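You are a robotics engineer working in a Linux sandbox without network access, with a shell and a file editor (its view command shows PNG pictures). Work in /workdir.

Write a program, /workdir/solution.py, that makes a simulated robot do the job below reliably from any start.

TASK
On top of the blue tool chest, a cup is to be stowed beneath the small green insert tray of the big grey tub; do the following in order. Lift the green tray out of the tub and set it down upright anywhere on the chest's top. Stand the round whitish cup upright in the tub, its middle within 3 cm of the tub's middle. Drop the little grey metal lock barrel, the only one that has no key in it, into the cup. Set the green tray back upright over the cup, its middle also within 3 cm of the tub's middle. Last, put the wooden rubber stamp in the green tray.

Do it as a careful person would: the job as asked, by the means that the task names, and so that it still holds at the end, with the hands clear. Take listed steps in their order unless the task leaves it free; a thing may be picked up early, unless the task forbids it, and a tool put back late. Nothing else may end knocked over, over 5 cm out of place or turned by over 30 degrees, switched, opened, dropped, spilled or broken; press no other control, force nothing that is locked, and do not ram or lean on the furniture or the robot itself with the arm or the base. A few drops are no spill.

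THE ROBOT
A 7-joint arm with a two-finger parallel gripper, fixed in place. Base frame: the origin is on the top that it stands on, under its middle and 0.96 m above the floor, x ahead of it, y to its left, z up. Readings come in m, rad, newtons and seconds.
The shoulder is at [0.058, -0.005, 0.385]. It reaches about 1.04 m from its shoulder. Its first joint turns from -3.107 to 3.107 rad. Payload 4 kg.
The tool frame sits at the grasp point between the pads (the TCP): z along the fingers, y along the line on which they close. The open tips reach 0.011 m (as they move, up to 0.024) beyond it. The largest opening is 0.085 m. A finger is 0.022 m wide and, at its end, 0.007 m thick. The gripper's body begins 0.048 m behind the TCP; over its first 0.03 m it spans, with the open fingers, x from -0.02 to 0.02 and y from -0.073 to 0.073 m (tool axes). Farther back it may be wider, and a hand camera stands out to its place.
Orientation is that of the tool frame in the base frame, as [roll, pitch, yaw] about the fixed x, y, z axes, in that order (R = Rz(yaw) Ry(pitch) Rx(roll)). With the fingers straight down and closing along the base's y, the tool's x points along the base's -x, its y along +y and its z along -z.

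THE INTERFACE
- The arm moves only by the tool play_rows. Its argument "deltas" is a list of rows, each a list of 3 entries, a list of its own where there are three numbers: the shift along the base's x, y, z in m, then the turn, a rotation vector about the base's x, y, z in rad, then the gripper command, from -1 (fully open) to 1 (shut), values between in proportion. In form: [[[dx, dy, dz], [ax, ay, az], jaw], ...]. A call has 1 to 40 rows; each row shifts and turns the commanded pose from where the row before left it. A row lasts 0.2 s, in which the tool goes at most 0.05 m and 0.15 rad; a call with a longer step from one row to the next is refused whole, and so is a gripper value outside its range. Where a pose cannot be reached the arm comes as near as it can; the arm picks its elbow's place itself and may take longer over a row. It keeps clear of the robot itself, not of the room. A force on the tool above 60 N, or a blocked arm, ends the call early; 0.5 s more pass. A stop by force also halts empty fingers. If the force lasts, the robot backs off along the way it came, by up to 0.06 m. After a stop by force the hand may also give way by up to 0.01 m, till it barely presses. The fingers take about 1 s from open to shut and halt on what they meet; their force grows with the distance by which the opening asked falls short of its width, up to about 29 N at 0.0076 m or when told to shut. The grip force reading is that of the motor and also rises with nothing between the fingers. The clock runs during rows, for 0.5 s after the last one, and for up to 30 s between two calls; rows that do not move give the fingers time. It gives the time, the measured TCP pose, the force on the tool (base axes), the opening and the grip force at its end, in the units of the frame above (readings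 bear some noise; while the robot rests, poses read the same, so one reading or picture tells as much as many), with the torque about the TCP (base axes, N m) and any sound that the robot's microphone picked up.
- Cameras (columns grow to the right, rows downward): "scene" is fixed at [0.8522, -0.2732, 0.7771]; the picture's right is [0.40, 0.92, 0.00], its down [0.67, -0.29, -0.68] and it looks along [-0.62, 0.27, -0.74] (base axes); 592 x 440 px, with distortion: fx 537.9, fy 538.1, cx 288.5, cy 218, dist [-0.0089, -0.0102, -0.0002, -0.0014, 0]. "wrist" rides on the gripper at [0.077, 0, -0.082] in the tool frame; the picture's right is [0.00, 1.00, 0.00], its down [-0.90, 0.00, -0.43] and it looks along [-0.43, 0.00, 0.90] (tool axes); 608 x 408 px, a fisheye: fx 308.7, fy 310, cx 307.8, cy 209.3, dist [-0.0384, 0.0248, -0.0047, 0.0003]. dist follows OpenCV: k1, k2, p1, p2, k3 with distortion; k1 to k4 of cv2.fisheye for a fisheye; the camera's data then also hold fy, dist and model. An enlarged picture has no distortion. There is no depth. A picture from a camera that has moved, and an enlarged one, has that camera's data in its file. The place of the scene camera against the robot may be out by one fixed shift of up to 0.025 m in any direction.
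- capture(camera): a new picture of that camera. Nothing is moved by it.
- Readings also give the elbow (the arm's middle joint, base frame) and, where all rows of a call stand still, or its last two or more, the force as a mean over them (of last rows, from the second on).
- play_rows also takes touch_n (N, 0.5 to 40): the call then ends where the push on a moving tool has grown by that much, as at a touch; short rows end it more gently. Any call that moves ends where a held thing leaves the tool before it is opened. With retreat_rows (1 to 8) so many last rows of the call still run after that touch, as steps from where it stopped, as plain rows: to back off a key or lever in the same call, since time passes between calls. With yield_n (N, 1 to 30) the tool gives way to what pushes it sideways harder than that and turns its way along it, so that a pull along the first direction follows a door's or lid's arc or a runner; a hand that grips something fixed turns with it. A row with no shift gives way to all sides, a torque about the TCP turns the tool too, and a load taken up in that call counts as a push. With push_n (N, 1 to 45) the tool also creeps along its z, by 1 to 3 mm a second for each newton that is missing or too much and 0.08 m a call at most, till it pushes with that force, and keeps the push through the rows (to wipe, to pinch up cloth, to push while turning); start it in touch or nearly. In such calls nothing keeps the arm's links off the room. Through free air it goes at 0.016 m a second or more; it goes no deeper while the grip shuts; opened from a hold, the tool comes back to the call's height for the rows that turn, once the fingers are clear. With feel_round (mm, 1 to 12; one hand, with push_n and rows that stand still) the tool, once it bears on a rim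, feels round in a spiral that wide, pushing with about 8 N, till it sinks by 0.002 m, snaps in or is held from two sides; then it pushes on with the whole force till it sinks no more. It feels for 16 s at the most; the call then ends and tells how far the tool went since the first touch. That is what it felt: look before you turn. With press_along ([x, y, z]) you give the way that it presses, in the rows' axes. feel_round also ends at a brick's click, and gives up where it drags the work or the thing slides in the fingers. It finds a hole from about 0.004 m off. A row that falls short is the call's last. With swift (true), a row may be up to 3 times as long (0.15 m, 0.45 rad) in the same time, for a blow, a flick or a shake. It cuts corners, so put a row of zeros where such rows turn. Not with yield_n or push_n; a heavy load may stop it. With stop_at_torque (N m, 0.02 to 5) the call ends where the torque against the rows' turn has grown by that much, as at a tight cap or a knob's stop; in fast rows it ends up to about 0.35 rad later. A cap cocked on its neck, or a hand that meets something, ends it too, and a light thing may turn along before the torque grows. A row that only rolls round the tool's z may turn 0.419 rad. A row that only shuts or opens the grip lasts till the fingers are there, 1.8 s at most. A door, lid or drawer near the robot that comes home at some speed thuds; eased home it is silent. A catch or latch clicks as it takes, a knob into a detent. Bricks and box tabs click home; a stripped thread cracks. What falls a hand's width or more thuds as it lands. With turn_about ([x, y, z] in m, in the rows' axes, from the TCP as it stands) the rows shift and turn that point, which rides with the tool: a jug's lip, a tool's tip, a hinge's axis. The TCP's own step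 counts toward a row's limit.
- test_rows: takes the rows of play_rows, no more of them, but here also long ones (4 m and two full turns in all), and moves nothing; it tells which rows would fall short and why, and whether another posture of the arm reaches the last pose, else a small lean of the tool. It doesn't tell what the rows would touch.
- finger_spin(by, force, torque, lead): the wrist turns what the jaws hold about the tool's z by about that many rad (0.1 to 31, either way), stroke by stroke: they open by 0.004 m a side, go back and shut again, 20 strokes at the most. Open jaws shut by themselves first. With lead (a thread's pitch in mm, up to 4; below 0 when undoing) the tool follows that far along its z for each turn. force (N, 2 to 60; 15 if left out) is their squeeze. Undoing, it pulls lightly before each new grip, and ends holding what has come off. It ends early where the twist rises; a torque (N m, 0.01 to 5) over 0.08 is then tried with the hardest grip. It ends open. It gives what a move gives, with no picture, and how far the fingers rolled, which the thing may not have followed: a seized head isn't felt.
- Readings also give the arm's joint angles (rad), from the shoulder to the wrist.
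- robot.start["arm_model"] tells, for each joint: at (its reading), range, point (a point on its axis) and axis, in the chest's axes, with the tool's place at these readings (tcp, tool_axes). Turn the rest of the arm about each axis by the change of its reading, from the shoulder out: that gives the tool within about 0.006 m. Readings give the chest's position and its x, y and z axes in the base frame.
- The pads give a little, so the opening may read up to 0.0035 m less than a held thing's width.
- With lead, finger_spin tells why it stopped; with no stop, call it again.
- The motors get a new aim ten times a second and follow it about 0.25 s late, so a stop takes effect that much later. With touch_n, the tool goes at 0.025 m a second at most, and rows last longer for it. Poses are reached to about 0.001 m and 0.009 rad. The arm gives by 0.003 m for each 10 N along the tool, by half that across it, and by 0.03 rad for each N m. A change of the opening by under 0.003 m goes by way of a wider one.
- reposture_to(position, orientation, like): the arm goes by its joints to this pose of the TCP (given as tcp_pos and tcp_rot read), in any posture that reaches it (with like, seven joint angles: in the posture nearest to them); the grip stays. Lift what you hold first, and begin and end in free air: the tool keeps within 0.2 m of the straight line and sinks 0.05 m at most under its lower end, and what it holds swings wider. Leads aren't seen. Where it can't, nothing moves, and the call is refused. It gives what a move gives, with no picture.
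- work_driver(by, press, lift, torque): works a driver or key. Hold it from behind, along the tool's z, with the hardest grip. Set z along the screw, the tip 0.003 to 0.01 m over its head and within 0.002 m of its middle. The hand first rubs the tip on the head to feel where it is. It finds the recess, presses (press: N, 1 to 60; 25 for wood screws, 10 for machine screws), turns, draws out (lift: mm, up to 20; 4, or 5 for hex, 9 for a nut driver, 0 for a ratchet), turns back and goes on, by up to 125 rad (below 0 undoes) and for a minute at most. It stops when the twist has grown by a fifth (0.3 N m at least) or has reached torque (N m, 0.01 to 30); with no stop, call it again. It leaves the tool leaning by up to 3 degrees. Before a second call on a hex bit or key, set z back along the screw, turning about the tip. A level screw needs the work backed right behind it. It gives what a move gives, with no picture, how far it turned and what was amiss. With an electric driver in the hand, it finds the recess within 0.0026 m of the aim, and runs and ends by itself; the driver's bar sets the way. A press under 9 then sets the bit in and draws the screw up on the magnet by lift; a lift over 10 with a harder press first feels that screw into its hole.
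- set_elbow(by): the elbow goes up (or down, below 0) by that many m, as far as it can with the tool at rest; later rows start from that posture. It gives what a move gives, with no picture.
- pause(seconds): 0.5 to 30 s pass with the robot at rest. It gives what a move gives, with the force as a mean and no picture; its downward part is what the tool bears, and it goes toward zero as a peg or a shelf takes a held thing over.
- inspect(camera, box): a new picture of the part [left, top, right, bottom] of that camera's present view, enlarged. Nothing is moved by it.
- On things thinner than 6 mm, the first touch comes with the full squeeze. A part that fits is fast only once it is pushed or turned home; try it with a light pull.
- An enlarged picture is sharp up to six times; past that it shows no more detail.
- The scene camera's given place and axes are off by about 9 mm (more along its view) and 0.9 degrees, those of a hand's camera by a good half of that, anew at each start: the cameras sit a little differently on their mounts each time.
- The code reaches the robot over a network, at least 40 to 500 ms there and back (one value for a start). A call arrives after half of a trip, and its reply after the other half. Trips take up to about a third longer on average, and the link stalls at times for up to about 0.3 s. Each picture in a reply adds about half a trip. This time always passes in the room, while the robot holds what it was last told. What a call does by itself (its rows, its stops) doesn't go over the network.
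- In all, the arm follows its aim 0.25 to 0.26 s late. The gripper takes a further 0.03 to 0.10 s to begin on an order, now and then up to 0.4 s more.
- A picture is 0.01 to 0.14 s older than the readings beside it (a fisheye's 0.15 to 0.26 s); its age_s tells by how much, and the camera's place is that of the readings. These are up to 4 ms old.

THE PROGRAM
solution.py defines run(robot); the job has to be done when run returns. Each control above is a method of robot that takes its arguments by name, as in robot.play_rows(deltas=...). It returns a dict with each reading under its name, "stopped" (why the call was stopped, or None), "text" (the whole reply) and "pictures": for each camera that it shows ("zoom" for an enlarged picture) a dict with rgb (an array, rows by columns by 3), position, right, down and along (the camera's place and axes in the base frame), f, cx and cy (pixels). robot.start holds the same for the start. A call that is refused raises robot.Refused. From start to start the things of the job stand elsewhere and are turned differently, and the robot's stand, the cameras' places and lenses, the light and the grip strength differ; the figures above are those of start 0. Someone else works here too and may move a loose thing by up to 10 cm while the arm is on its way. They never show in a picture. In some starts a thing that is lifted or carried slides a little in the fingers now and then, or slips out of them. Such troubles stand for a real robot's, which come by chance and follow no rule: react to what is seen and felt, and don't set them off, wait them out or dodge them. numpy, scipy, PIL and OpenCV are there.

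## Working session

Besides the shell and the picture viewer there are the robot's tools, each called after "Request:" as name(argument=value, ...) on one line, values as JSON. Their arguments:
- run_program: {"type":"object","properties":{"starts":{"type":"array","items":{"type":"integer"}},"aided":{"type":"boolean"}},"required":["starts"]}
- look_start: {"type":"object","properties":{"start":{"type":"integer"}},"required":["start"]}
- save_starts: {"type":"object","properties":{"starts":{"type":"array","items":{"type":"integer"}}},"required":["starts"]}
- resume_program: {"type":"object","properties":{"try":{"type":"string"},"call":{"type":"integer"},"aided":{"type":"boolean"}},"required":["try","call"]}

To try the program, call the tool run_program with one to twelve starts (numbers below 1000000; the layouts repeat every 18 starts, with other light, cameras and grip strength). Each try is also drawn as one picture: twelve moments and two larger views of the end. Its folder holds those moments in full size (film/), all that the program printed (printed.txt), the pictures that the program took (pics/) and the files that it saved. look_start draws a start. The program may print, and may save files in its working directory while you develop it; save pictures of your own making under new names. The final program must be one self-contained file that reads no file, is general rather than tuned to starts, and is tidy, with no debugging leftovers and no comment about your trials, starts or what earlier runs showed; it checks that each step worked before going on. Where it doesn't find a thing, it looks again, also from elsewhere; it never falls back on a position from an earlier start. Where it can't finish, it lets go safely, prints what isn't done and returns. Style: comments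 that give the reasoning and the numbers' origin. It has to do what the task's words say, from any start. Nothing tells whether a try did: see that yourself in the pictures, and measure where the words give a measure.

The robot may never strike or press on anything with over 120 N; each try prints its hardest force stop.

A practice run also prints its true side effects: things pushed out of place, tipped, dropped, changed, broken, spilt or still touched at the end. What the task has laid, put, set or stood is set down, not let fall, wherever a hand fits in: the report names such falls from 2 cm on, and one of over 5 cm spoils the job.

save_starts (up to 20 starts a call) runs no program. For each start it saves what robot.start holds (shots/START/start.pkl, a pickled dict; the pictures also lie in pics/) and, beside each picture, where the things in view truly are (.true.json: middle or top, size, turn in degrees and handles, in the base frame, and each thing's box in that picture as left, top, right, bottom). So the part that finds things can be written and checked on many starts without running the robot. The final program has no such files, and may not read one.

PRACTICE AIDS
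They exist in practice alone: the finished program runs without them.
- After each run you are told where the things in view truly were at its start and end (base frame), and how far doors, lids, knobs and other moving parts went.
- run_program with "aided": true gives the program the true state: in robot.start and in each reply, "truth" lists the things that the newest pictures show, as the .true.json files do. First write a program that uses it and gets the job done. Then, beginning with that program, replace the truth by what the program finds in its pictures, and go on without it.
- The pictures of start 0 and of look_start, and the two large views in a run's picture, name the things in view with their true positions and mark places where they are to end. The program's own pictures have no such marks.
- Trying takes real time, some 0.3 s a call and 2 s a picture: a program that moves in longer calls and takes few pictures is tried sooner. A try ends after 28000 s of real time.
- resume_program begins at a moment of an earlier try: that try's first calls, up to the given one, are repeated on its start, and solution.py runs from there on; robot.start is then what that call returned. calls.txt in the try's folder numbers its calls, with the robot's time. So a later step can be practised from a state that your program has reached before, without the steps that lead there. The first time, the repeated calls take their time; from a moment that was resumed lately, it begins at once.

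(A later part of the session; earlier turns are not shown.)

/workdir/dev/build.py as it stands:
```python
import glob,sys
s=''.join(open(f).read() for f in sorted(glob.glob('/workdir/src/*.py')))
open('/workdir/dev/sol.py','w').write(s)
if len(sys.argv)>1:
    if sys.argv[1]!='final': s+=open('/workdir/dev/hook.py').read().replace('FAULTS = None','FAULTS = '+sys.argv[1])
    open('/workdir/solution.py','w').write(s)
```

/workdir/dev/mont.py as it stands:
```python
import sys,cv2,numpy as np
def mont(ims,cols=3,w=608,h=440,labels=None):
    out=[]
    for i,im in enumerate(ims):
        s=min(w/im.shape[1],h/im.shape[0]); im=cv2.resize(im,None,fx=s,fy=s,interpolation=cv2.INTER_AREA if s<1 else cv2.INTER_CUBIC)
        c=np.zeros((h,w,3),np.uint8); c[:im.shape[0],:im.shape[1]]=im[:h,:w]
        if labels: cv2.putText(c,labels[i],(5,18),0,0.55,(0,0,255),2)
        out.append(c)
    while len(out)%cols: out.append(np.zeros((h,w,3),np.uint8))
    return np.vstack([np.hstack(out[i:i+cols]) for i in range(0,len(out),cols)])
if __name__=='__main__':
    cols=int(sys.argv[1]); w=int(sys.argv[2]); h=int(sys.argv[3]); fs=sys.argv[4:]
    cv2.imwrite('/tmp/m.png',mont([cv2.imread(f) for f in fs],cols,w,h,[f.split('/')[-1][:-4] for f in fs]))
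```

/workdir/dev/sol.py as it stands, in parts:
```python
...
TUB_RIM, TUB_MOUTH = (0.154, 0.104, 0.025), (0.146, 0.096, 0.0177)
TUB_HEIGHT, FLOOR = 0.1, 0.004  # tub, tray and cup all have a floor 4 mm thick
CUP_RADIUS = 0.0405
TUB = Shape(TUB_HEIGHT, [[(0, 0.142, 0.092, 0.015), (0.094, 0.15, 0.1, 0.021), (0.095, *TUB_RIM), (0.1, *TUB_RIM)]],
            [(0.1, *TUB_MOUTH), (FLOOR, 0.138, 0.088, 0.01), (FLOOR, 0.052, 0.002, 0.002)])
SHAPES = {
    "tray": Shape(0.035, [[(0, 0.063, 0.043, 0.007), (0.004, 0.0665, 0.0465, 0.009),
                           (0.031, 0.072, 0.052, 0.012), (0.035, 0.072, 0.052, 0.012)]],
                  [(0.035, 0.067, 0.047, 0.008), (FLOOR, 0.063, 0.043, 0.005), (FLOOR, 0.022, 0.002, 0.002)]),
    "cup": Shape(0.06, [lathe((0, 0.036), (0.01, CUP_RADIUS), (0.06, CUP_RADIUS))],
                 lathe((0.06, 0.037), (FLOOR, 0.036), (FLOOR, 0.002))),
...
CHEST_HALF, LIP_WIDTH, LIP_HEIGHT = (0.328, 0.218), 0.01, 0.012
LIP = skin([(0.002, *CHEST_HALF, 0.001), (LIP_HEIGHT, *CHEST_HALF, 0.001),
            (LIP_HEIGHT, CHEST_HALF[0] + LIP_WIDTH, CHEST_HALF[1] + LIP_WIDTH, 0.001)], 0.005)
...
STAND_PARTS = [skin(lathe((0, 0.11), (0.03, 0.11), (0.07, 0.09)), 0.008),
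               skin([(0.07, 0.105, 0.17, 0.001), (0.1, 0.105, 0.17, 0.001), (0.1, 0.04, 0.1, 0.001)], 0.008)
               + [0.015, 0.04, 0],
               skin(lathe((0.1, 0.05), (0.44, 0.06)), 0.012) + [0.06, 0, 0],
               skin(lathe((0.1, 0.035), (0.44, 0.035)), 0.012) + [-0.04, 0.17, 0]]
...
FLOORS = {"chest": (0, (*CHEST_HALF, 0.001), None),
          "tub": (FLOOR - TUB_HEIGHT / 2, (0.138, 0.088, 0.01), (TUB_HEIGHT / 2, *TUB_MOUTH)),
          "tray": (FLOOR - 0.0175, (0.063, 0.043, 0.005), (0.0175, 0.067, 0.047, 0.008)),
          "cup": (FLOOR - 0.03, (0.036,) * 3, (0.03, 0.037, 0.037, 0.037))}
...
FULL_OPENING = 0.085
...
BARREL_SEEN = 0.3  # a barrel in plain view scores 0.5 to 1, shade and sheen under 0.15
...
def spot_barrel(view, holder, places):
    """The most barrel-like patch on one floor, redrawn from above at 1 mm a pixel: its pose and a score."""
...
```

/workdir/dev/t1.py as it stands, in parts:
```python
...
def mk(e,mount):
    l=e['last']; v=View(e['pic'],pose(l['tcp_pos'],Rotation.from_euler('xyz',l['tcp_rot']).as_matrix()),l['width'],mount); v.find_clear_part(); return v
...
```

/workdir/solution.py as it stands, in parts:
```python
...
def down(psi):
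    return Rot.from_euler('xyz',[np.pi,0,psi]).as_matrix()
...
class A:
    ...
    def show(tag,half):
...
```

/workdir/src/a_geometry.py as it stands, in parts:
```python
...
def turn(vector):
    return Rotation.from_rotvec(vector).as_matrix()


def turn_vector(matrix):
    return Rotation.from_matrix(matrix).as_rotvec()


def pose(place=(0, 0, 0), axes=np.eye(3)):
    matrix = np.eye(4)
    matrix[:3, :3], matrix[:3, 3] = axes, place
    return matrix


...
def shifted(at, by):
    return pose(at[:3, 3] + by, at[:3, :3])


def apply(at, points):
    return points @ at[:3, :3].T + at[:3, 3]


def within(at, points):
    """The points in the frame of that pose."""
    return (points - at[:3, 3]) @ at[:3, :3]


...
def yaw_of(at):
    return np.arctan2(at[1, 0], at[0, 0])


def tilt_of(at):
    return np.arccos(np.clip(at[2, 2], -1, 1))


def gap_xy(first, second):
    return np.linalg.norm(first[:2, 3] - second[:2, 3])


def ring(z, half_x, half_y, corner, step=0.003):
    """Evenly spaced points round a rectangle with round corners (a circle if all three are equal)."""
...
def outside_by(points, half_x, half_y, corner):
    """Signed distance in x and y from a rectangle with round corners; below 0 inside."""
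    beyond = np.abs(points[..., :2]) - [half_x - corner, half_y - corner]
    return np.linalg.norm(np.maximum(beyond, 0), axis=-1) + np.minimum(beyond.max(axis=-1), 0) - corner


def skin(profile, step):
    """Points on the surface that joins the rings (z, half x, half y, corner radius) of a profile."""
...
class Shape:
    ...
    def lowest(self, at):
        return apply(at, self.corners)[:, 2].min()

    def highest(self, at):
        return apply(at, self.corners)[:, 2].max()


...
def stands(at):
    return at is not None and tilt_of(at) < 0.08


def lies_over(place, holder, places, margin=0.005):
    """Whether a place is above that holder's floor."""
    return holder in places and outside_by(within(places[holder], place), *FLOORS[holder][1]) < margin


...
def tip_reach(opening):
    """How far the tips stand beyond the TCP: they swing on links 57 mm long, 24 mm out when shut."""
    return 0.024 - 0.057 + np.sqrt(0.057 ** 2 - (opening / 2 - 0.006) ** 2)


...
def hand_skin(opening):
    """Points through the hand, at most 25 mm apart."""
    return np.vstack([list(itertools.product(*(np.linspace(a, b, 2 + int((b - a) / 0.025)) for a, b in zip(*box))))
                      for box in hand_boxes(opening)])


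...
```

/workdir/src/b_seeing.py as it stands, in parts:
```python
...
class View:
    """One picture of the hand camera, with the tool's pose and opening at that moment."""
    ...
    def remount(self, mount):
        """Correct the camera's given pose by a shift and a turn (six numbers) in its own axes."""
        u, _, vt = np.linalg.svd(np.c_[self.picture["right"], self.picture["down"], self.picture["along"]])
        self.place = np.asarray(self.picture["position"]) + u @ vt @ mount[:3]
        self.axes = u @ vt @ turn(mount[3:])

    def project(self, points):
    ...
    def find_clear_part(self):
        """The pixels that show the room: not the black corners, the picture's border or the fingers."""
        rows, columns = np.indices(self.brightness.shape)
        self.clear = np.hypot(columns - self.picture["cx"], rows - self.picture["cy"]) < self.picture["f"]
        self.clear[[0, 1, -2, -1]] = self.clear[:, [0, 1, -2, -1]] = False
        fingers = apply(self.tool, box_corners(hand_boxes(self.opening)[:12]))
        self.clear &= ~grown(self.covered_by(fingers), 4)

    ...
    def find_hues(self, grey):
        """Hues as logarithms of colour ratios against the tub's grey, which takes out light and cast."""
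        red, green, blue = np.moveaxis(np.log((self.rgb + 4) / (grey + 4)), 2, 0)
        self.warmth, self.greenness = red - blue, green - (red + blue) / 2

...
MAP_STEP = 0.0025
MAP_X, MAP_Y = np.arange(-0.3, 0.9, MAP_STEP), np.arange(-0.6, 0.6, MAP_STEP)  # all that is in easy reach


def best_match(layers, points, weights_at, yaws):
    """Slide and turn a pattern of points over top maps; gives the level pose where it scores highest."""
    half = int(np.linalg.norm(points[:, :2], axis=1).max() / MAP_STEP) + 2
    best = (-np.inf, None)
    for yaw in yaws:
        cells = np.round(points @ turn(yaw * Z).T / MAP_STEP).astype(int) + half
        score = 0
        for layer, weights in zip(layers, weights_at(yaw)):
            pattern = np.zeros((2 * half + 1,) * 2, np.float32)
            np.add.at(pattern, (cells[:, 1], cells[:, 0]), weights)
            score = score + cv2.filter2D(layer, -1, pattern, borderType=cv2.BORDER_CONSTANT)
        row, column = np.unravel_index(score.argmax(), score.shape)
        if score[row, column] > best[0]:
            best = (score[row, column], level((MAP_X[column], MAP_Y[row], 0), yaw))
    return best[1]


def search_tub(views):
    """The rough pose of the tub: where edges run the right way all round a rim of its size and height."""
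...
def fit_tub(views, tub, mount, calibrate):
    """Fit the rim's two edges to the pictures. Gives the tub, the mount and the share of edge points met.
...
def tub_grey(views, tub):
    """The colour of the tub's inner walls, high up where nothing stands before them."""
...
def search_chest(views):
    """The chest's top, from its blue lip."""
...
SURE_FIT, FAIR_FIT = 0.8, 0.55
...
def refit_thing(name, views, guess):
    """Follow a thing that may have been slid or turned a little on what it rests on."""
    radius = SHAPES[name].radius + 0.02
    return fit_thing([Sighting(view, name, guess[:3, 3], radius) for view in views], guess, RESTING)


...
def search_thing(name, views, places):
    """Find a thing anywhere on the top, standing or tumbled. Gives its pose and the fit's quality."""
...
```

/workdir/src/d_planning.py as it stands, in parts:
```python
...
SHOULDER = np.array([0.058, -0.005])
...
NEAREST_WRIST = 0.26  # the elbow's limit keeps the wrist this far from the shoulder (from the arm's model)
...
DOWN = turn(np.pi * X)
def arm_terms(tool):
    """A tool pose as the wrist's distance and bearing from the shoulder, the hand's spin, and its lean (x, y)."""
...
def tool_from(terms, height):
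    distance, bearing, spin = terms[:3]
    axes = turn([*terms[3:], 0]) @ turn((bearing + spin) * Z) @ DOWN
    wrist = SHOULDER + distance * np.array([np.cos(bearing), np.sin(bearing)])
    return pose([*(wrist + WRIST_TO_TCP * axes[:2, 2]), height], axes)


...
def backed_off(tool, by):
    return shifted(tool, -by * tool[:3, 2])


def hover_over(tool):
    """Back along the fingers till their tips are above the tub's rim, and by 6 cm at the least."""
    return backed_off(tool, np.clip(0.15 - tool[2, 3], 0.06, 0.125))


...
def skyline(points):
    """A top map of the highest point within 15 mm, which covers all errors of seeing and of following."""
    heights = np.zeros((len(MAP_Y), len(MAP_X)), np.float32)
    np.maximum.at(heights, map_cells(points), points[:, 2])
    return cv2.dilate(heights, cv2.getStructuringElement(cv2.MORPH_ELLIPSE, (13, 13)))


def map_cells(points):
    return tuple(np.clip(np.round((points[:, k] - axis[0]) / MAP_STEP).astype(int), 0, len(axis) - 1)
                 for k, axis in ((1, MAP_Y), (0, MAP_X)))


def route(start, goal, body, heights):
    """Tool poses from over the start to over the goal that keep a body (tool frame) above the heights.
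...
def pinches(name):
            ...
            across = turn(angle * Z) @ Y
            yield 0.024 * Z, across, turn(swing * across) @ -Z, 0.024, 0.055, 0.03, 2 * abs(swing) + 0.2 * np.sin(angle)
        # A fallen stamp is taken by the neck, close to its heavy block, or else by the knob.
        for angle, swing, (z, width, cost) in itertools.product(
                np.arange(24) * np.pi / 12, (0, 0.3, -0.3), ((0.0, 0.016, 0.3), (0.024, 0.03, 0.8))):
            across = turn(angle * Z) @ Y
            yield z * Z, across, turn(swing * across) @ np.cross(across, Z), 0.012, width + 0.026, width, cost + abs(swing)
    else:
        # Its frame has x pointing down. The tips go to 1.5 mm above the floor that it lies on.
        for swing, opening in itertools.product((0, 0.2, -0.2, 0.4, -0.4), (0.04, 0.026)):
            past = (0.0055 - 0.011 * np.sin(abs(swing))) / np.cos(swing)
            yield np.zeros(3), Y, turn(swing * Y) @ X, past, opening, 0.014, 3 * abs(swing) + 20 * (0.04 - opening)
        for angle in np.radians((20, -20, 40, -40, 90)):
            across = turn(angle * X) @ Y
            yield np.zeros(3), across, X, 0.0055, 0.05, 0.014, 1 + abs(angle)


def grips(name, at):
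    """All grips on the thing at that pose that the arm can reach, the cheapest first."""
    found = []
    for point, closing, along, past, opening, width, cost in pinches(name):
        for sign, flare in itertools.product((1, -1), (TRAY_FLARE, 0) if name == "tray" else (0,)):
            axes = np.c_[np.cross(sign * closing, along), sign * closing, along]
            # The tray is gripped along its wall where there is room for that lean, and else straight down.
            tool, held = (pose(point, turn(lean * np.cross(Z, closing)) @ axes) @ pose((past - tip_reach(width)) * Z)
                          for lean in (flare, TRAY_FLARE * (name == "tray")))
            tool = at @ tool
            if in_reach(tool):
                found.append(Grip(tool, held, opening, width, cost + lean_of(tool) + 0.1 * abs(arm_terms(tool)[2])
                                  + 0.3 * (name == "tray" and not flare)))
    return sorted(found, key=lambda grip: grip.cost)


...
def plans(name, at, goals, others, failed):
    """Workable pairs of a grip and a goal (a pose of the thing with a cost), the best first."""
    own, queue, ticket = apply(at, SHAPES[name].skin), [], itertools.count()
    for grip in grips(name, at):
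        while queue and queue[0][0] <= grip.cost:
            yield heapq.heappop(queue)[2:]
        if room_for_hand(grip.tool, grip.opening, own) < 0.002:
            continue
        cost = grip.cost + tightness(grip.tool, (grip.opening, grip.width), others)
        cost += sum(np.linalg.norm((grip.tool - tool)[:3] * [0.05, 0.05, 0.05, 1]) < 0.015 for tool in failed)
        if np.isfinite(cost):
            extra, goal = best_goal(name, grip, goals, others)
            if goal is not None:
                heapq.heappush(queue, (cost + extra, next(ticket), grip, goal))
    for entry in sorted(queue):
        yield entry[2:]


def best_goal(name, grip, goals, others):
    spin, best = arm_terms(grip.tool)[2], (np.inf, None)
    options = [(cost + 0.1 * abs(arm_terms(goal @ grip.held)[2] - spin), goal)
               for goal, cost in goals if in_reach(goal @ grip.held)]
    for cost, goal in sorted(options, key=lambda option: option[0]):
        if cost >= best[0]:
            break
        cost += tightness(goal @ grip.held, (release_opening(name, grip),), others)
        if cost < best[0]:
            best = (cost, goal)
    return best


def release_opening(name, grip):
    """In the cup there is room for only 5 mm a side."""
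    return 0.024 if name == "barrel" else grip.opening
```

```bash
cd /workdir && python3 - <<'E'
s=open('src/d_planning.py').read()
i=s.index("        # Its frame has x pointing down."); j=s.index("def grips(name, at)")
s=s[:i]+'''        # Its frame has x pointing down. The tips go to 1.5 mm above the floor that it lies on.
        # Beside a wall it is taken askew (it turns in line as the fingers close) or by its ends.
        for (angle, shift, opening, width), swing in itertools.product(
                ((0, 0, 0.04, 0.014), (0, 0, 0.026, 0.014), (0.5, 0, 0.045, 0.014), (-0.5, 0, 0.045, 0.014),
                 (1.57, 0, 0.052, 0.033), (1.57, 0.008, 0.052, 0.033), (1.57, -0.008, 0.052, 0.033)),
                (0, 0.2, -0.2, 0.4, -0.4)):
            across, past = turn(angle * X) @ Y, (0.0055 - 0.011 * np.sin(abs(swing))) / np.cos(swing)
            yield (shift * Y, across, turn(swing * across) @ X, past, opening, width,
                   3 * abs(swing) + abs(angle) + 20 * abs(opening - 0.04) + 30 * abs(shift))


'''+s[j:]
s=s.replace("for goal, cost in goals if in_reach","for goal, cost in goals(grip) if in_reach")
s=s.replace('''    """Workable pairs of a grip and a goal (a pose of the thing with a cost), the best first."""''','''    """Workable pairs of a grip and a goal, the best first. `goals(grip)` lists poses for the thing, with costs."""''')
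s=s.replace('''    return 0.024 if name == "barrel" else grip.opening
''','''    return grip.width + 0.01 if name == "barrel" else grip.opening


def free_spots(name, attitudes, near, chest, others):
    """Poses on the bare mat, with costs: 4 cm all round leaves the fingers room, and nearer is better."""
    taken = np.ones((len(MAP_Y), len(MAP_X)), np.uint8)
    taken[map_cells(others)] = 0
    taken[outside_by(within(chest, np.stack([*np.meshgrid(MAP_X, MAP_Y, [0])], axis=-1)), *CHEST_HALF, 0.001)[..., 0] > 0] = 0
    free = cv2.distanceTransform(taken, cv2.DIST_L2, 5) * MAP_STEP
    places = np.stack(np.meshgrid(MAP_X[::4], MAP_Y[::4], [0]), axis=-1).reshape(-1, 3)
    places = places[(free[map_cells(places)] > 0.02) & (np.linalg.norm(places[:, :2] - SHOULDER, axis=1) > NEAREST_WRIST)]
    spots = []
    for axes, cost in attitudes:
        body = SHAPES[name].skin[::9] @ axes.T
        room = free[map_cells((places[:, None] + body).reshape(-1, 3))].reshape(len(places), len(body)).min(axis=1)
        costs = cost + np.maximum(0, 0.04 - room) / 0.015 + 2 * np.linalg.norm(places[:, :2] - near[:2], axis=1)
        costs[room < 0.008] = np.inf
        for _ in range(3):  # a few that lie apart, since the hand may not fit or reach at the first
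            if np.isfinite(costs.min(initial=np.inf)):
                place = places[costs.argmin()]
                spots.append((pose(place - SHAPES[name].lowest(pose(axes=axes)) * Z, axes), costs.min()))
                costs[np.linalg.norm(places - place, axis=1) < 0.04] = np.inf
    return spots
''')
open('src/d_planning.py','w').write(s)
E
cat > src/e_arm.py <<'E'


# ---------------------------------------------------------------- the arm

class Trouble(Exception):
    """A step did not go as planned. The next round looks afresh."""


class Slipped(Trouble):
    """The thing is no longer in the fingers."""


class Stuck(Exception):
    """The job cannot be finished."""


class Arm:
    EMPTY = 0.0012  # shut on nothing the opening reads 0; the thinnest wall, the tray's, reads 0.0026

    def __init__(self, robot):
        self.robot, self.reading = robot, robot.start
        self.opening, self.holding = FULL_OPENING, False

    @property
    def tool(self):
        return pose(self.reading["tcp_pos"], Rotation.from_euler("xyz", self.reading["tcp_rot"]).as_matrix())

    def rows(self, tools, step, swing):
        """Rows from the measured pose on, so that errors of following never add up."""
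        rows = []
        for start, end in zip([self.tool] + tools, tools):
            shift, spin = end[:3, 3] - start[:3, 3], turn_vector(end[:3, :3] @ start[:3, :3].T)
            count = int(np.ceil(max(np.linalg.norm(shift) / step, np.linalg.norm(spin) / swing, 1e-9)))
            rows += [[(shift / count).tolist(), (spin / count).tolist(), 1 - 2 * self.opening / FULL_OPENING]] * count
        return rows

    def play(self, rows, **stops):
        """Play the rows; gives whether a force or a block has ended them early."""
        for first in range(0, len(rows), 40):
            self.reading = self.robot.play_rows(deltas=rows[first:first + 40], **stops)
            if self.holding and self.reading["width"] < self.EMPTY or "left the tool" in (self.reading["stopped"] or ""):
                self.holding = False
                raise Slipped("it slipped from the fingers")
            if self.reading["stopped"]:
                return True
        return False

    def rest(self, count):
        return self.play(self.rows([self.tool], 1, 1) * count)

    def move(self, tools):
        """Go through free air. Two rows of rest at the end let the arm, and so the next picture, catch up."""
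        rows = self.rows(tools, 0.03, 0.14)
        if self.play(rows + [[[0, 0, 0], [0, 0, 0], rows[0][2]]] * 2):
            raise Trouble("the arm met something on its way")
        if np.linalg.norm((self.tool - tools[-1])[:3, 3]) > 0.01:
            raise Trouble("the arm fell short")

    def feel(self, tool):
        """Go at 2 cm a second till a push of 3 N (the readings' noise is 0.5 N); gives whether there was one."""
        rows = self.rows([tool], 0.004, 0.05)
        return self.play(rows + [[[0, 0, 0], [0, 0, 0], rows[0][2]]] * 2, touch_n=3)

    def set_fingers(self, opening):
        """Seven rows cover the fingers' second of travel and their delay of up to 0.4 s."""
        self.opening, self.holding = opening, False
        self.rest(7)

    def can_follow(self, tools):
        rows = self.rows(tools, 1, 1.5)
        return "would fall short" not in self.robot.test_rows(deltas=rows)["text"]
E
cat > src/f_job.py <<'E'


# ---------------------------------------------------------------- looking round

def camera_over(place, heading, height):
    """The upright tool pose that puts the hand camera (77 mm out along the tool's x) over a place."""
    return pose([*place[:2], height], turn(heading * Z) @ DOWN) @ pose(-0.077 * X)


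class Workplace:
    """What is known of the chest's top, and the ways of finding it out and getting about over it."""

    def __init__(self, arm):
        self.arm = arm
        self.mount, self.grey = np.zeros(6), None
        self.places = {}  # the last known pose of each thing, also while it is hidden
        self.found = set()  # the things whose places the last look round has confirmed
        self.barrel_holder = None

    def points_of(self, but=()):
        """Surface points of all that the hand or a carried thing has to keep clear of."""
        shapes = dict(SHAPES, tub=TUB)
        return np.vstack(STAND_PARTS + [apply(at, LIP if name == "chest" else shapes[name].skin)
                                        for name, at in self.places.items() if name not in but])

    def travel(self, tool, opening):
        """Take the empty hand there with its tips above the tub's height, wherever things may have got to."""
        self.arm.opening = opening
        heights = np.maximum(skyline(self.points_of()), TUB_HEIGHT) + 0.015
        tools = route(self.arm.tool, tool, hand_skin(opening), heights)
        self.arm.move(tools[:-1:2] + [tools[-1], tool])

    def look(self):
        picture = self.arm.robot.capture(camera="wrist")["pictures"]["wrist"]
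        view = View(picture, self.arm.tool, self.arm.reading["width"], self.mount)
        view.find_clear_part()
        return view

    def look_from(self, tool):
        self.travel(tool, FULL_OPENING)  # wide open, the fingers hide the least
        return self.look()

    def sort_pixels(self, views):
        for view in views:
            view.find_hues(self.grey)
            view.sort_pixels(self.places["tub"], self.places["chest"])

    def lookouts(self):
        """Two places that show the tub's inside and the mat beside it, then four more to look again from.

        The camera looks 25 degrees back under the hand and sees only 13 degrees the other way, so it
        stands near the far edge of what it is to show.
        """
        tub, chest = self.places["tub"], self.places["chest"]
        across = chest[:3, 1] * np.sign(chest[:3, 1] @ (chest - tub)[:3, 3])
        heading, ahead = np.arctan2(across[1], across[0]), chest[:3, 0]
        side = chest[:3, 3] + ahead * (ahead @ (tub - chest)[:3, 3]) + across * (CHEST_HALF[1] - 0.04)
        lookouts = [camera_over(tub[:3, 3] - 0.05 * across, heading + np.pi, 0.28), camera_over(side, heading, 0.28),
                    camera_over(tub[:3, 3] + 0.1 * ahead, yaw_of(chest), 0.25),
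                    camera_over(side + 0.12 * ahead - 0.07 * across, yaw_of(chest), 0.25)]
        cup = self.places.get("cup", tub)
        return lookouts + [camera_over(cup[:3, 3] + 0.02 * across, heading, 0.2),
                           camera_over(side - 0.1 * ahead, heading, 0.22)]

    def get_bearings(self):
        """Find tub and chest, calibrate the camera on the tub, and take stock."""
        # From 0.4 m up the camera covers some 0.5 m by 0.8 m, so these sweep the space before the robot.
        for place in ((0.5, 0), (0.45, 0.25), (0.45, -0.25), (0.7, 0)):
            first = self.look_from(camera_over(place, 0, 0.32))
            tub, mount, quality = fit_tub([first], search_tub([first]), self.mount, calibrate=True)
            if quality > TUB_SEEN:
                break
        else:
            raise Stuck("the tub was not found")
        first.find_hues(tub_grey([first], tub))
        self.places.update(tub=tub, chest=search_chest([first]))
        views = [first] + [self.look_from(tool) for tool in self.lookouts()[2::-1]]
        for view in views:
            view.remount(mount)
        tub, self.mount, _ = fit_tub(views, tub, mount, calibrate=True)
        self.grey = tub_grey(views, tub)
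        for view in views:
            view.find_clear_part()
            view.find_hues(self.grey)
        self.places.update(tub=tub, chest=search_chest(views))
        self.look_round(views)

    def look_round(self, views=None):
        """Find everything anew; while a thing is missing or has tumbled, look from more places."""
        views = views or [self.look_from(tool) for tool in
                          sorted(self.lookouts()[:2], key=lambda tool: gap_xy(tool, self.arm.tool))]
        self.take_stock(views)
        for first in (2, 4):
            tumbled = any(not stands(self.places[name]) for name in self.found - {"barrel"})
            if len(self.found) < len(SHAPES) or (tumbled and first == 2):
                views += [self.look_from(tool) for tool in self.lookouts()[first:first + 2]]
                self.take_stock(views)

    def take_stock(self, views):
        tub, _, quality = fit_tub(views, self.places["tub"], self.mount, calibrate=False)
        if quality < TUB_SEEN:
            moved, _, better = fit_tub(views, search_tub(views), self.mount, calibrate=False)
            tub = moved if better > quality else tub
        self.places["tub"] = tub
        self.sort_pixels(views)
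        # What the tray was put over cannot be seen; that the tray still rests at its height vouches for it.
        vouched = self.found & {"cup", "barrel"} if self.barrel_holder == "cup" else self.found & {"cup"}
        self.found = set()
        self.find("tray", views)
        if self.tray_on_cup():
            self.found |= vouched
        for name in ("cup", "stamp"):
            if name not in self.found:
                self.find(name, views)
        if "barrel" not in self.found:
            self.find_barrel(views)

    def find(self, name, views):
        at, quality = refit_thing(name, views, self.places[name]) if stands(self.places.get(name)) else (None, 0.0)
        if quality < SURE_FIT:
            at, quality = max((at, quality), search_thing(name, views, self.places), key=lambda fit: fit[1])
        if quality > FAIR_FIT:
            self.places[name] = at
            self.found.add(name)

    def find_barrel(self, views):
        holders = ["chest", "tub"] + [name for name in ("tray", "cup") if name in self.found and stands(self.places[name])]
        at, score, holder = max(((*spot_barrel(view, holder, self.places), holder)
                                 for view in views for holder in holders), key=lambda spot: spot[1])
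        if score > BARREL_SEEN:
            self.places["barrel"], self.barrel_holder = at, holder
            self.found.add("barrel")

    def check_on(self, name):
        """Look at a thing from where the hand is now; gives how far it is from where it was thought to be."""
        view, before = self.look(), self.places[name]
        self.sort_pixels([view])
        if name == "barrel":
            at, score = spot_barrel(view, self.barrel_holder, self.places)
            there = score > BARREL_SEEN
        else:
            at, quality = refit_thing(name, [view], before)
            there = quality > FAIR_FIT
        if not there:
            raise Trouble("it is no longer where it was seen")
        self.places[name] = at
        return cKDTree(apply(before, SHAPES[name].corners)).query(apply(at, SHAPES[name].corners))[0].max()

    def rests_at(self, name, height):
        return name in self.found and abs(SHAPES[name].lowest(self.places[name]) - height) < 0.004

    def tray_on_cup(self):
        cup, tray = self.places.get("cup"), self.places.get("tray")
        return (stands(cup) and stands(tray) and self.rests_at("tray", SHAPES["cup"].highest(cup))
                and gap_xy(cup, tray) < CUP_RADIUS)

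    def in_tray(self, name):
        if not {name, "tray"} <= self.found:
            return False
        local = np.linalg.inv(self.places["tray"]) @ self.places[name]
        return lies_over(self.places[name][:3, 3], "tray", self.places) and abs(SHAPES[name].lowest(local) - FLOORS["tray"][0]) < 0.012


# ---------------------------------------------------------------- the job

class Job:
    SLIDE = 0.025  # a thing can sink this far in the fingers and still be held
    # The task allows 3 cm; what is left over covers the 4 mm that the camera may be out, several times.
    CUP_OFF, TRAY_OFF = 0.015, 0.02

    def __init__(self, robot):
        self.arm = Arm(robot)
        self.place = Workplace(self.arm)
        self.set_down = set()  # the things that the hand has last let go of standing on something
        self.failed = {name: [] for name in SHAPES}  # grips that came to nothing

    # ------------------------------------------------------------ what holds

    def tray_parked(self):
        return "tray" in self.set_down and self.place.rests_at("tray", 0) and stands(self.place.places["tray"])

    def centred(self, name, allowed):
        places = self.place.places
        return name in self.set_down and stands(places[name]) and gap_xy(places[name], places["tub"]) < allowed

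    def cup_stowed(self):
        return self.place.rests_at("cup", FLOOR) and self.centred("cup", self.CUP_OFF)

    def barrel_in_cup(self):
        return "barrel" in self.place.found and self.place.barrel_holder == "cup"

    def tray_covers(self):
        return self.place.tray_on_cup() and self.centred("tray", self.TRAY_OFF)

    def stamp_stowed(self):
        return "stamp" in self.set_down and self.place.in_tray("stamp")

    def steps_left(self):
        """The steps from the first that does not hold on, each as its words, its thing and its goals."""
        steps = [("set the tray down on the chest", "tray", self.aside),
                 ("stand the cup in the tub", "cup", self.into_tub),
                 ("drop the barrel into the cup", "barrel", self.into_cup),
                 ("set the tray over the cup", "tray", self.onto_cup),
                 ("put the stamp in the tray", "stamp", self.into_tray)]
        holds = [self.tray_parked() or (self.cup_stowed() and self.barrel_in_cup()),
                 self.cup_stowed(), self.barrel_in_cup(), self.tray_covers(), self.stamp_stowed(), False]
        return steps[holds.index(False):]

    # ------------------------------------------------------------ goals: each gives a function of the grip

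    def turned(self, axes, count):
        return [turn((yaw_of(self.place.places["tub"]) + 2 * np.pi * k / count) * Z) @ axes for k in range(count)]

    def aside(self, name):
        """On the bare mat: upright, or if no grip allows that, as it lies, for a better grip next time."""
        at = self.place.places[name]
        attitudes = [] if name == "barrel" else [(axes, 0) for axes in self.turned(np.eye(3), 4 if name == "tray" else 12)]
        if name != "tray" and not stands(at):
            attitudes += [(axes, 3) for axes in self.turned(at[:3, :3], 8)]
        spots = free_spots(name, attitudes, at[:3, 3], self.place.places["chest"], self.place.points_of(but=[name]))
        return lambda grip: spots

    def into_tub(self, name):
        middle = [*self.place.places["tub"][:2, 3], FLOOR + SHAPES[name].height / 2]
        return lambda grip: [(pose(middle, axes), 0) for axes in self.turned(np.eye(3), 24)]

    def into_cup(self, name):
        """Fingers straight down, as deep in the cup as they fit, so that the barrel cannot bounce out."""
        middle = self.place.places["cup"][:2, 3]
        tools = [(pose([*middle, z], axes), 50 * z) for axes in self.turned(DOWN, 8) for z in np.arange(0.045, 0.07, 0.004)]
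        return lambda grip: [(tool @ np.linalg.inv(grip.held), cost) for tool, cost in tools]

    def onto_cup(self, name):
        cup = self.place.places["cup"]
        middle = [*cup[:2, 3], SHAPES["cup"].highest(cup) + SHAPES[name].height / 2]
        return lambda grip: [(pose(middle, axes), 0) for axes in self.turned(np.eye(3), 2)]

    def into_tray(self, name):
        """Over the cup, where it cannot tip the tray. A stamp that has fallen over is laid in lengthwise."""
        places, at = self.place.places, self.place.places[name]
        if stands(at):
            attitudes = self.turned(np.eye(3), 12)
        else:
            attitudes = self.turned(turn(-np.arctan2(at[1, 2], at[0, 2]) * Z) @ at[:3, :3], 2)
        floor = [*(places["tray"][:2, 3] + places["cup"][:2, 3]) / 2, SHAPES["tray"].lowest(places["tray"]) + FLOOR]
        return lambda grip: [(pose(floor - SHAPES[name].lowest(pose(axes=axes)) * Z, axes), 0) for axes in attitudes]

    # ------------------------------------------------------------ moving one thing

    def plan(self, name, goals):
        """The best grip and goal that the arm's own model also finds in reach, or None."""
        options = plans(name, self.place.places[name], goals(name), self.place.points_of(but=[name]), self.failed[name])
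        for grip, goal in itertools.islice(options, 12):
            stops = [self.arm.tool, hover_over(grip.tool), grip.tool, goal @ grip.held]
            tools = [tool_from(terms, z) for start, end in zip(stops, stops[1:]) for terms, z in
                     zip(np.linspace(arm_terms(start), arm_terms(end), 9)[1:], np.linspace(start[2, 3], end[2, 3], 9)[1:])]
            if self.arm.can_follow(tools):
                return grip, goal
        return None

    def approach(self, name, goals, planned):
        """Bring the open fingers round the thing, looking at it on the way. Gives the grip and the goal."""
        for _ in range(4):
            grip, goal = planned
            self.place.travel(hover_over(grip.tool), grip.opening)
            if self.place.check_on(name) < 0.004:
                break
            planned = self.plan(name, goals)
            if planned is None:
                raise Trouble("no grip fits where it is now")
        else:
            raise Trouble("it does not keep still")
        # The first stage ends with the tips a finger's breadth short of the thing.
        ahead = within(grip.tool, apply(self.place.places[name], SHAPES[name].skin))[:, 2].min()
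        short = min(tip_reach(grip.opening) + 0.012 - ahead, np.linalg.norm((self.arm.tool - grip.tool)[:3, 3]))
        if self.arm.feel(backed_off(grip.tool, short)):
            raise Trouble("the hand touched something on its way down")
        if self.place.check_on(name) > 0.006:
            raise Trouble("it has been moved")
        if self.arm.feel(grip.tool) and np.linalg.norm((self.arm.tool - grip.tool)[:3, 3]) > 0.004:
            self.failed[name].append(grip.tool)
            raise Trouble("the fingers touched something before they were round it")
        return grip, goal

    def close_on(self, name, grip):
        self.arm.set_fingers(0)
        width = self.arm.reading["width"]
        if width < Arm.EMPTY or abs(width - grip.width) > 0.009:
            self.arm.set_fingers(grip.opening)
            self.failed[name].append(grip.tool)
            raise Trouble(f"the fingers closed to {width * 1000:.0f} mm, not {grip.width * 1000:.0f} mm")
        self.arm.holding = True
        self.set_down.discard(name)

    def lift_off(self, name, grip):
        """Raise it by a centimetre, and out from under the tub's lip if it stands that close."""
        tub, points = self.place.places["tub"], apply(self.place.places[name], SHAPES[name].skin)
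        beside = outside_by(within(tub, points), *TUB_RIM)
        away = np.zeros(3)
        if self.place.rests_at(name, 0) and beside.min() < 0.006 and not lies_over(points.mean(axis=0), "tub", self.place.places):
            nearest = points[beside.argmin()]
            outward = [outside_by(within(tub, nearest + 1e-4 * axis), *TUB_RIM) - beside.min() for axis in (X, Y, Z)]
            away = np.array(outward) / 1e-4 * (0.006 - beside.min())
        return shifted(grip.tool, away + 0.01 * Z)

    def deliver(self, name, grip, start, goal, falls):
        """Carry the thing over the goal and lower it. Gives whether it has arrived there."""
        tool = goal @ grip.held
        load = within(grip.held, SHAPES[name].skin[::5])
        heights = skyline(self.place.points_of(but=[name])) + 0.01
        # The load is reckoned as if it had already slid as far down as it can.
        tools = route(start, tool, np.vstack([hand_skin(grip.width), load + self.SLIDE * Z]), heights)
        self.arm.move([start] + tools[:-1:2] + tools[-1:])
        if falls:
            return not self.arm.feel(tool) or self.arm.tool[2, 3] < tool[2, 3] + 0.01
        return self.arm.feel(shifted(tool, -0.012 * Z)) and self.arm.tool[2, 3] < tool[2, 3] + self.SLIDE + 0.005

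    def move_thing(self, name, goals, planned):
        grip, goal = self.approach(name, goals, planned)
        self.close_on(name, grip)
        origin, opening = self.place.places[name], release_opening(name, grip)
        arrived = self.deliver(name, grip, self.lift_off(name, grip), goal, falls=goals == self.into_cup)
        if not arrived:
            goal = grip.tool @ np.linalg.inv(grip.held)
            self.deliver(name, grip, shifted(self.arm.tool, 0.01 * Z), goal, falls=False)
        self.arm.set_fingers(opening)
        self.place.places[name] = goal if arrived else origin
        if not arrived:
            raise Trouble("its place was not as it had looked, so it was put back")
        self.set_down.add(name)
        self.arm.move([hover_over(self.arm.tool)])

    def withdraw(self):
        """Whatever went wrong: lower what is held till it rests, let go, and draw the fingers out."""
        try:
            if self.arm.holding:
                self.arm.feel(shifted(self.arm.tool, -self.arm.tool[2, 3] * Z))
                self.arm.set_fingers(min(FULL_OPENING, self.arm.reading["width"] + 0.02))
        except Slipped:
            pass
        self.arm.play(self.arm.rows([hover_over(self.arm.tool)], 0.015, 0.1))

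    # ------------------------------------------------------------ one round

    def in_the_way(self, name, goal):
        """The things that lie in the tray when that is to be moved, or that take up the goal."""
        others = self.place.found - {name} - ({"barrel"} if self.barrel_in_cup() else set())
        body = apply(goal, SHAPES[name].skin)
        for other in sorted(others):
            points = apply(self.place.places[other], SHAPES[other].skin)
            above = points[points[:, 2] > body[:, 2].min() + 0.006]
            if name == "tray" and self.place.in_tray(other) or np.any(cKDTree(body[:, :2]).query(above[:, :2])[0] < 0.005) and name in ("tray", "cup"):
                yield other

    def work_on(self, name, goals):
        """Do the step; where it cannot be done as things lie, move something so that it can."""
        places = self.place.places
        if name not in self.place.found:
            raise Trouble("it is nowhere to be seen")
        planned = self.plan(name, goals)
        if planned:
            obstacles = list(self.in_the_way(name, planned[1]))
            if not obstacles:
                return self.move_thing(name, goals, planned)
        else:
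            obstacles = [name] + sorted((other for other in self.place.found - {name}
                                         if gap_xy(places[other], places[name]) < 0.12),
                                        key=lambda other: gap_xy(places[other], places[name]))
        for other in obstacles:
            planned = self.plan(other, self.aside)
            if planned:
                return self.move_thing(other, self.aside, planned)
        raise Trouble("no grip has room")

    def carry_out(self):
        self.place.get_bearings()
        attempts = Counter()
        while self.steps_left():
            words, name, goals = self.steps_left()[0]
            attempts[words] += 1
            if attempts[words] > 6:
                raise Stuck(f"six attempts to {words} have failed")
            print(f"Step: {words}.")
            try:
                self.work_on(name, goals)
            except Trouble as trouble:
                print(f"The {name}: {trouble}.")
                self.withdraw()
            self.place.look_round()


def run(robot):
    job = Job(robot)
    try:
        job.carry_out()
        print("Done: the cup with the barrel is under the tray, and the stamp is in the tray.")
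    except (Stuck, Trouble, robot.Refused) as reason:
        job.withdraw()
        print(f"Stopped: {reason}. Not done: {'; '.join(words for words, _, _ in job.steps_left())}.")
E
python3 - <<'E'
s=open('/workdir/src/b_seeing.py').read()
s=s.replace("def best_match(","TUB_SEEN = 0.55  # the rim's true place has 0.85 or more of its edge points met\n\n\ndef best_match(",1).replace("easy reach\n\n\nTUB_SEEN","easy reach\nTUB_SEEN")
open('/workdir/src/b_seeing.py','w').write(s)
E
cat > dev/hook.py <<'E'


# ======== development hook (never in the final program)
import pickle as _pk, time as _t, traceback as _tb, builtins as _b
FAULTS = None
_F = open('log.txt', 'w'); _LOG = []; _N = {'parts tray': 'tray', 'spare pot': 'cup', 'torn-seal barrel': 'barrel', 'rubber stamp': 'stamp', 'key tote': 'tub'}
_TRUE = {}
def dlog(*a): _F.write(' '.join(map(str, a)) + '\n'); _F.flush()
def print(*a):
    dlog('PRINT', *a)
    if not str(a[0]).startswith('Step'): _b.print(*a)
def _fmt(at): return f"{np.round(at[:3,3],3).tolist()} yaw {np.degrees(yaw_of(at)):.0f} tilt {np.degrees(tilt_of(at)):.0f}"
def _err(n, at):
    t = _TRUE.get(n)
    return '' if not t else f" ERR {np.round((at[:3,3]-t['centre'])*1000).astype(int).tolist()} true tilt {t['tilt']}"
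class _Proxy:
    def __init__(s, r): s._r = r; s.start = r.start; s.Refused = r.Refused; s.n = 0
    def _note(s, x):
        for t in x.get('truth', []):
            if t['name'] in _N and 'centre' in t: _TRUE[_N[t['name']]] = t
    def play_rows(s, **k):
        x = s._r.play_rows(**k); s.n += 1; s.last = {a: b for a, b in x.items() if a not in ('truth', 'pictures', 'text')}
        dlog(f"  [{s.n}] t{x['time']} rows {len(k['deltas'])}{' T' if 'touch_n' in k else ''} tcp {x['tcp_pos']} {x['tcp_rot']} w {x['width']} F {x['contact_force']}", x['stopped'] or '', x.get('heard', ''))
        return x
    def test_rows(s, **k):
        x = s._r.test_rows(**k); s.n += 1
        if 'fall short' in x['text']: dlog('  TEST', x['text'][:300])
        return x
    def capture(s, **k):
        x = s._r.capture(**k); s.n += 1; s._note(x)
        _LOG.append(dict(tag='', pic=x['pictures']['wrist'], truth=x.get('truth', []), last=s.last)); dlog(f'  [{s.n}] picture {len(_LOG)-1}')
        return x
def _wrap(cls, name, after):
    f = getattr(cls, name)
    def g(self, *a, **k):
        t0 = _t.process_time(); r = f(self, *a, **k); after(self, r, _t.process_time() - t0, *a); return r
    setattr(cls, name, g)
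def _stock(s, r, dt, views):
    _LOG[-1].update(stock=len(views), places=dict(s.places), found=set(s.found), mount=s.mount, grey=s.grey)
    dlog(f'STOCK {len(views)} views {dt:.1f}s found', sorted(s.found), s.barrel_holder)
    for n, at in s.places.items():
        if n != 'chest': dlog('     ', n, _fmt(at), _err(n, at))
_wrap(Workplace, 'take_stock', _stock)
_wrap(Workplace, 'get_bearings', lambda s, r, dt: dlog('MOUNT', np.round(s.mount, 4), 'chest', _fmt(s.places['chest'])))
_wrap(Workplace, 'check_on', lambda s, r, dt, n: dlog(f'CHECK {n} moved {r*1000:.1f}', _fmt(s.places[n]), _err(n, s.places[n])))
_wrap(Job, 'plan', lambda s, r, dt, n, g: dlog(f'PLAN {n} {g.__name__} {dt:.1f}s', r and f"grip {_fmt(r[0].tool)} open {r[0].opening} cost {r[0].cost:.2f} goal {_fmt(r[1])} tool {_fmt(r[1] @ r[0].held)}"))
def _trace(name):
    f = globals()[name]
    def g(*a, **k):
        r = f(*a, **k)
        if name != 'spot_barrel' or r[1] > 0.1: dlog(f"    {name} {a[0] if isinstance(a[0], str) else a[1] if name == 'spot_barrel' else ''} q {r[-1]:.2f}")
        return r
    globals()[name] = g
for _n in ('refit_thing', 'search_thing', 'spot_barrel', 'fit_tub'): _trace(_n)
_run = run
def run(robot):
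    p = _Proxy(robot)
    if FAULTS: _inject(p)
    try: _run(p)
    except Exception: print(_tb.format_exc()); raise
    finally: _pk.dump(_LOG, open('log.pkl', 'wb'))
E
python3 dev/build.py None && python3 -c "import ast;ast.parse(open('/workdir/solution.py').read())" && wc solution.py
```

```text
 1406  9006 73216 solution.py
```

Request:
run_program(starts=[0], aided=true)

```text
start 0: the program ran to its end; ended at 405 s after 107 calls; force stops 0; side effects: none; picture: runs/008_start0/film.png
truly, at the start (base frame, m): parts tray middle [0.395, 0.06, 0.022], turned 180.0 degrees; tool chest top top [0.23, -0.04, 0.0], turned 180.0 degrees; spare pot middle [0.48, -0.11, 0.03], turned 180.0 degrees; key tote top [0.395, 0.06, 0.004], turned -90.0 degrees; torn-seal barrel middle [0.267, -0.221, 0.006], turned 177.0 degrees; rubber stamp middle [0.527, -0.197, 0.039], turned -163.0 degrees
truly, at the end (base frame, m): parts tray middle [0.409, 0.055, 0.022], turned 179.0 degrees; tool chest top top [0.23, -0.04, 0.0], turned 180.0 degrees; spare pot middle [0.482, -0.11, 0.03], turned 180.0 degrees; key tote top [0.395, 0.06, 0.004], turned -90.0 degrees; torn-seal barrel middle [0.267, -0.221, 0.006], turned 177.0 degrees; rubber stamp middle [0.527, -0.197, 0.039], turned -163.0 degrees; key tote middle [0.395, 0.06, 0.05], turned -90.0 degrees; top tool chest drawer middle [0.23, 0.059, -0.088], slid to 0.0 (shut 0.0, open 0.375)
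truly, parts that move: top tool chest drawer slides from 0 (shut) to 375 (open) mm: 0 at the start, 0 to 0 on the way, 0 at the end
The tray: its place was not as it had looked, so it was put back.
The tray: it is nowhere to be seen.
The tray: it is nowhere to be seen.
The tray: it is nowhere to be seen.
The tray: it is nowhere to be seen.
The tray: it is nowhere to be seen.
Stopped: six attempts to set the tray down on the chest have failed. Not done: set the tray down on the chest; stand the cup in the tub; drop the barrel into the cup; set the tray over the cup; put the stamp in the tray.
```

```bash
cd /workdir && head -90 runs/008_start0/log.txt | cut -c1-260
```

```text
  [1] t8.7 rows 40 tcp [0.4394, -0.0231, 0.3179] [3.138, -0.002, -0.287] w 0.0848 F [-0.5, 0.1, -0.2]  
  [2] t10.8 rows 7 tcp [0.4242, 0.0006, 0.3202] [3.138, 0.0, -0.003] w 0.0848 F [-0.7, -0.1, -0.1]  
  [3] picture 0
    fit_tub  q 0.61
  [4] t15.1 rows 8 tcp [0.3886, 0.0559, 0.2498] [-3.136, 0.0, 0.03] w 0.0848 F [0.5, -0.5, 0.0]  
  [5] picture 1
  [6] t21.3 rows 25 tcp [0.3751, -0.1496, 0.2787] [-3.14, 0.002, -1.539] w 0.0848 F [0.0, 0.1, 0.4]  
  [7] picture 2
  [8] t27.9 rows 27 tcp [0.3674, 0.0255, 0.2808] [3.138, -0.002, 1.591] w 0.0848 F [-0.2, 0.0, 0.2]  
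  [9] picture 3
    fit_tub  q 0.66
    fit_tub  q 0.66
    search_thing tray q 0.61
    search_thing cup q 0.89
    search_thing stamp q 0.38
    spot_barrel chest q 0.93
    spot_barrel chest q 0.93
    spot_barrel chest q 0.76
    spot_barrel chest q 0.89
STOCK 4 views 6.0s found ['barrel', 'cup', 'tray'] chest
      tub [0.385, 0.048, 0.05] yaw 0 tilt 0  ERR [-10, -12, 0] true tilt 0
      tray [0.385, 0.048, 0.022] yaw -0 tilt 0  ERR [-10, -12, 0] true tilt 0
      cup [0.268, -0.27, 0.239] yaw 80 tilt 158  ERR [-212, -160, 209] true tilt 0
      barrel [0.258, -0.233, 0.007] yaw 176 tilt 90  ERR [-9, -12, 1] true tilt 88
  [10] t39.5 rows 18 tcp [0.408, 0.048, 0.2508] [-3.141, 0.0, 0.031] w 0.0848 F [-0.1, -0.8, -0.1]  
  [11] picture 4
  [12] t43.8 rows 15 tcp [0.4321, -0.1519, 0.2485] [-3.14, 0.0, 0.024] w 0.0848 F [-0.5, -0.2, 0.0]  
  [13] picture 5
    fit_tub  q 0.74
    refit_thing tray q 0.71
    search_thing tray q 0.71
    search_thing cup q 0.85
    search_thing stamp q 0.55
    spot_barrel chest q 0.93
    spot_barrel chest q 0.93
    spot_barrel chest q 0.76
    spot_barrel chest q 0.89
    spot_barrel chest q 0.88
    spot_barrel chest q 0.89
STOCK 6 views 8.9s found ['barrel', 'cup', 'stamp', 'tray'] chest
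      tub [0.385, 0.048, 0.05] yaw 0 tilt 0  ERR [-10, -12, 0] true tilt 0
      tray [0.385, 0.048, 0.022] yaw -0 tilt 0  ERR [-10, -12, 0] true tilt 0
      cup [0.291, -0.268, 0.253] yaw -73 tilt 17  ERR [-189, -158, 223] true tilt 0
      barrel [0.258, -0.233, 0.007] yaw 176 tilt 90  ERR [-9, -12, 1] true tilt 88
      stamp [0.518, -0.21, 0.039] yaw 15 tilt 0  ERR [-9, -13, 0] true tilt 0
MOUNT [0.0082 0.0068 0.0189 0.0023 0.0079 0.0016] chest [0.218, -0.05, 0.0] yaw 2 tilt 0
PRINT Step: set the tray down on the chest.
PLAN tray aside 1.8s grip [0.452, 0.048, 0.035] yaw 90 tilt 180 open 0.03 cost 0.44 goal [0.38, -0.15, 0.018] yaw 0 tilt 0 tool [0.448, -0.15, 0.031] yaw 90 tilt 173
  [15] t61.7 rows 25 tcp [0.4509, 0.0482, 0.1504] [-3.142, 0.0, 1.571] w 0.0301 F [0.5, -0.9, -0.2]  
  [16] picture 6
    refit_thing tray q 1.00
CHECK tray moved 20.7 [0.406, 0.048, 0.022] yaw 0 tilt 0  ERR [11, -12, 0] true tilt 0
PLAN tray aside 1.6s grip [0.339, 0.048, 0.035] yaw 90 tilt 180 open 0.03 cost 0.44 goal [0.38, -0.14, 0.018] yaw -180 tilt 0 tool [0.448, -0.14, 0.031] yaw -90 tilt 173
  [18] t66.8 rows 10 tcp [0.3391, 0.048, 0.1493] [-3.142, 0.0, 1.571] w 0.0301 F [-0.2, 0.4, -0.1]  
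  [19] picture 7
    refit_thing tray q 1.00
CHECK tray moved 0.9 [0.405, 0.048, 0.022] yaw 0 tilt 0  ERR [10, -12, 0] true tilt 0
  [20] t72.2 rows 21 T tcp [0.3402, 0.0473, 0.0764] [-3.14, -0.002, 1.58] w 0.0301 F [-0.1, 0.2, 0.6]  
  [21] picture 8
    refit_thing tray q 0.96
CHECK tray moved 0.5 [0.405, 0.048, 0.022] yaw 0 tilt 0  ERR [10, -12, 0] true tilt 0
  [22] t76.0 rows 13 T tcp [0.3406, 0.0495, 0.034] [3.138, 0.0, 1.573] w 0.0301 F [-0.1, 0.8, -0.1]  
  [23] t78.7 rows 7 tcp [0.3429, 0.0496, 0.0373] [3.117, 0.0, 1.571] w 0.0043 F [0.3, -0.2, 4.3]  
  [24] t85.5 rows 30 tcp [0.4428, -0.1428, 0.1026] [3.042, -0.002, -1.566] w 0.0028 F [-0.5, -0.4, -0.5]  
  [25] t87.2 rows 24 T tcp [0.4429, -0.1403, 0.0906] [3.042, 0.0, -1.566] w 0.0028 F [0.2, 0.8, 0.0] stopped in row 5: the force on the tool changed by as much as was asked; the commanded pose now lies on the row's line, as far along as the tool got 
  [26] t93.4 rows 27 tcp [0.3404, 0.0477, 0.1403] [-3.14, 0.002, 1.567] w 0.0028 F [0.3, 0.5, -1.9]  
  [27] t98.6 rows 32 T tcp [0.3419, 0.0465, 0.0648] [3.13, -0.002, 1.576] w 0.003 F [-0.1, -1.1, 1.6] stopped in row 22: the force on the tool changed by as much as was asked; the commanded pose now lies on the row's line, as far along as the tool got 
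  [28] t101.2 rows 7 tcp [0.341, 0.0461, 0.0636] [3.14, 0.002, 1.576] w 0.0298 F [1.6, -0.5, -0.8]  
PRINT The tray: its place was not as it had looked, so it was put back.
  [29] t103.2 rows 6 tcp [0.3396, 0.0451, 0.1486] [3.14, 0.002, 1.576] w 0.0298 F [1.2, 0.6, 0.3]  
  [30] t105.8 rows 9 tcp [0.3876, 0.0218, 0.2804] [-3.142, -0.002, 1.592] w 0.0852 F [0.3, -0.5, -0.3]  
  [31] picture 9
  [32] t112.4 rows 27 tcp [0.3894, -0.1467, 0.282] [-3.138, -0.004, -1.543] w 0.0852 F [0.2, -1.3, 0.4]  
  [33] picture 10
    fit_tub  q 0.28
    fit_tub  q 0.57
    refit_thing tray q 0.44
    search_thing tray q 0.48
    search_thing cup q 0.71
    refit_thing stamp q 0.10
    search_thing stamp q 0.65
    spot_barrel chest q 0.84
    spot_barrel chest q 0.81
STOCK 2 views 3.4s found ['barrel', 'cup', 'stamp'] chest
      tub [0.406, 0.048, 0.05] yaw 0 tilt 0  ERR [11, -12, 0] true tilt 0
      tray [0.405, 0.048, 0.022] yaw 0 tilt 0  ERR [-4, -7, 0] true tilt 0
      cup [0.473, -0.099, 0.03] yaw -15 tilt 0  ERR [-9, 11, 0] true tilt 0
      barrel [0.28, -0.234, 0.007] yaw 177 tilt 90  ERR [13, -13, 1] true tilt 88
      stamp [0.521, -0.187, 0.039] yaw -164 tilt 0  ERR [-6, 10, 0] true tilt 0
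  [34] t121.8 rows 24 tcp [0.428, 0.0483, 0.2494] [3.137, 0.004, 0.026] w 0.0852 F [0.3, -0.2, -0.1]  
```

```bash
cd /workdir && cat > dev/t10.py <<'E'
import sys; sys.path.insert(0,'dev')
from t1 import *
L=pickle.load(open('runs/008_start0/log.pkl','rb'))
V=[mk(e,np.zeros(6)) for e in L[:4]]
def dr(v,tub):
    im=v.picture['rgb'][...,::-1].copy()
    for r in (TUB_RIM,TUB_MOUTH):
        for p in v.project(apply(tub,ring(0.05,*r,0.008))): cv2.circle(im,(int(round(p[0])),int(round(p[1]))),1,(0,0,255),-1)
    return im
r=search_tub(V[:1]); print(r[:3,3]); ims=[dr(V[0],r)]
tub,m,q=fit_tub(V[:1],r,np.zeros(6),True); print(tub[:3,3],m,q); ims.append(dr(V[0],tub))
for v in V: v.remount(np.zeros(6))
tub,m,q=fit_tub(V,r,np.zeros(6),True); print(tub[:3,3],m,q); ims+=[dr(v,tub) for v in V]
cv2.imwrite('/tmp/m.png',mont(ims,3,608,408))
E
python3 dev/t10.py
```

```text
[0.3825 0.0625 0.05  ]
[0.36775079 0.0538931  0.05      ] [-0.00030716 -0.00727658  0.01327361 -0.05733972  0.01388744  0.0062862 ] 0.6079545454545454
[0.39533693 0.05828334 0.05      ] [-0.0010484  -0.00240964  0.01457141  0.00293432  0.00513337  0.00138096] 0.9917218543046358
```

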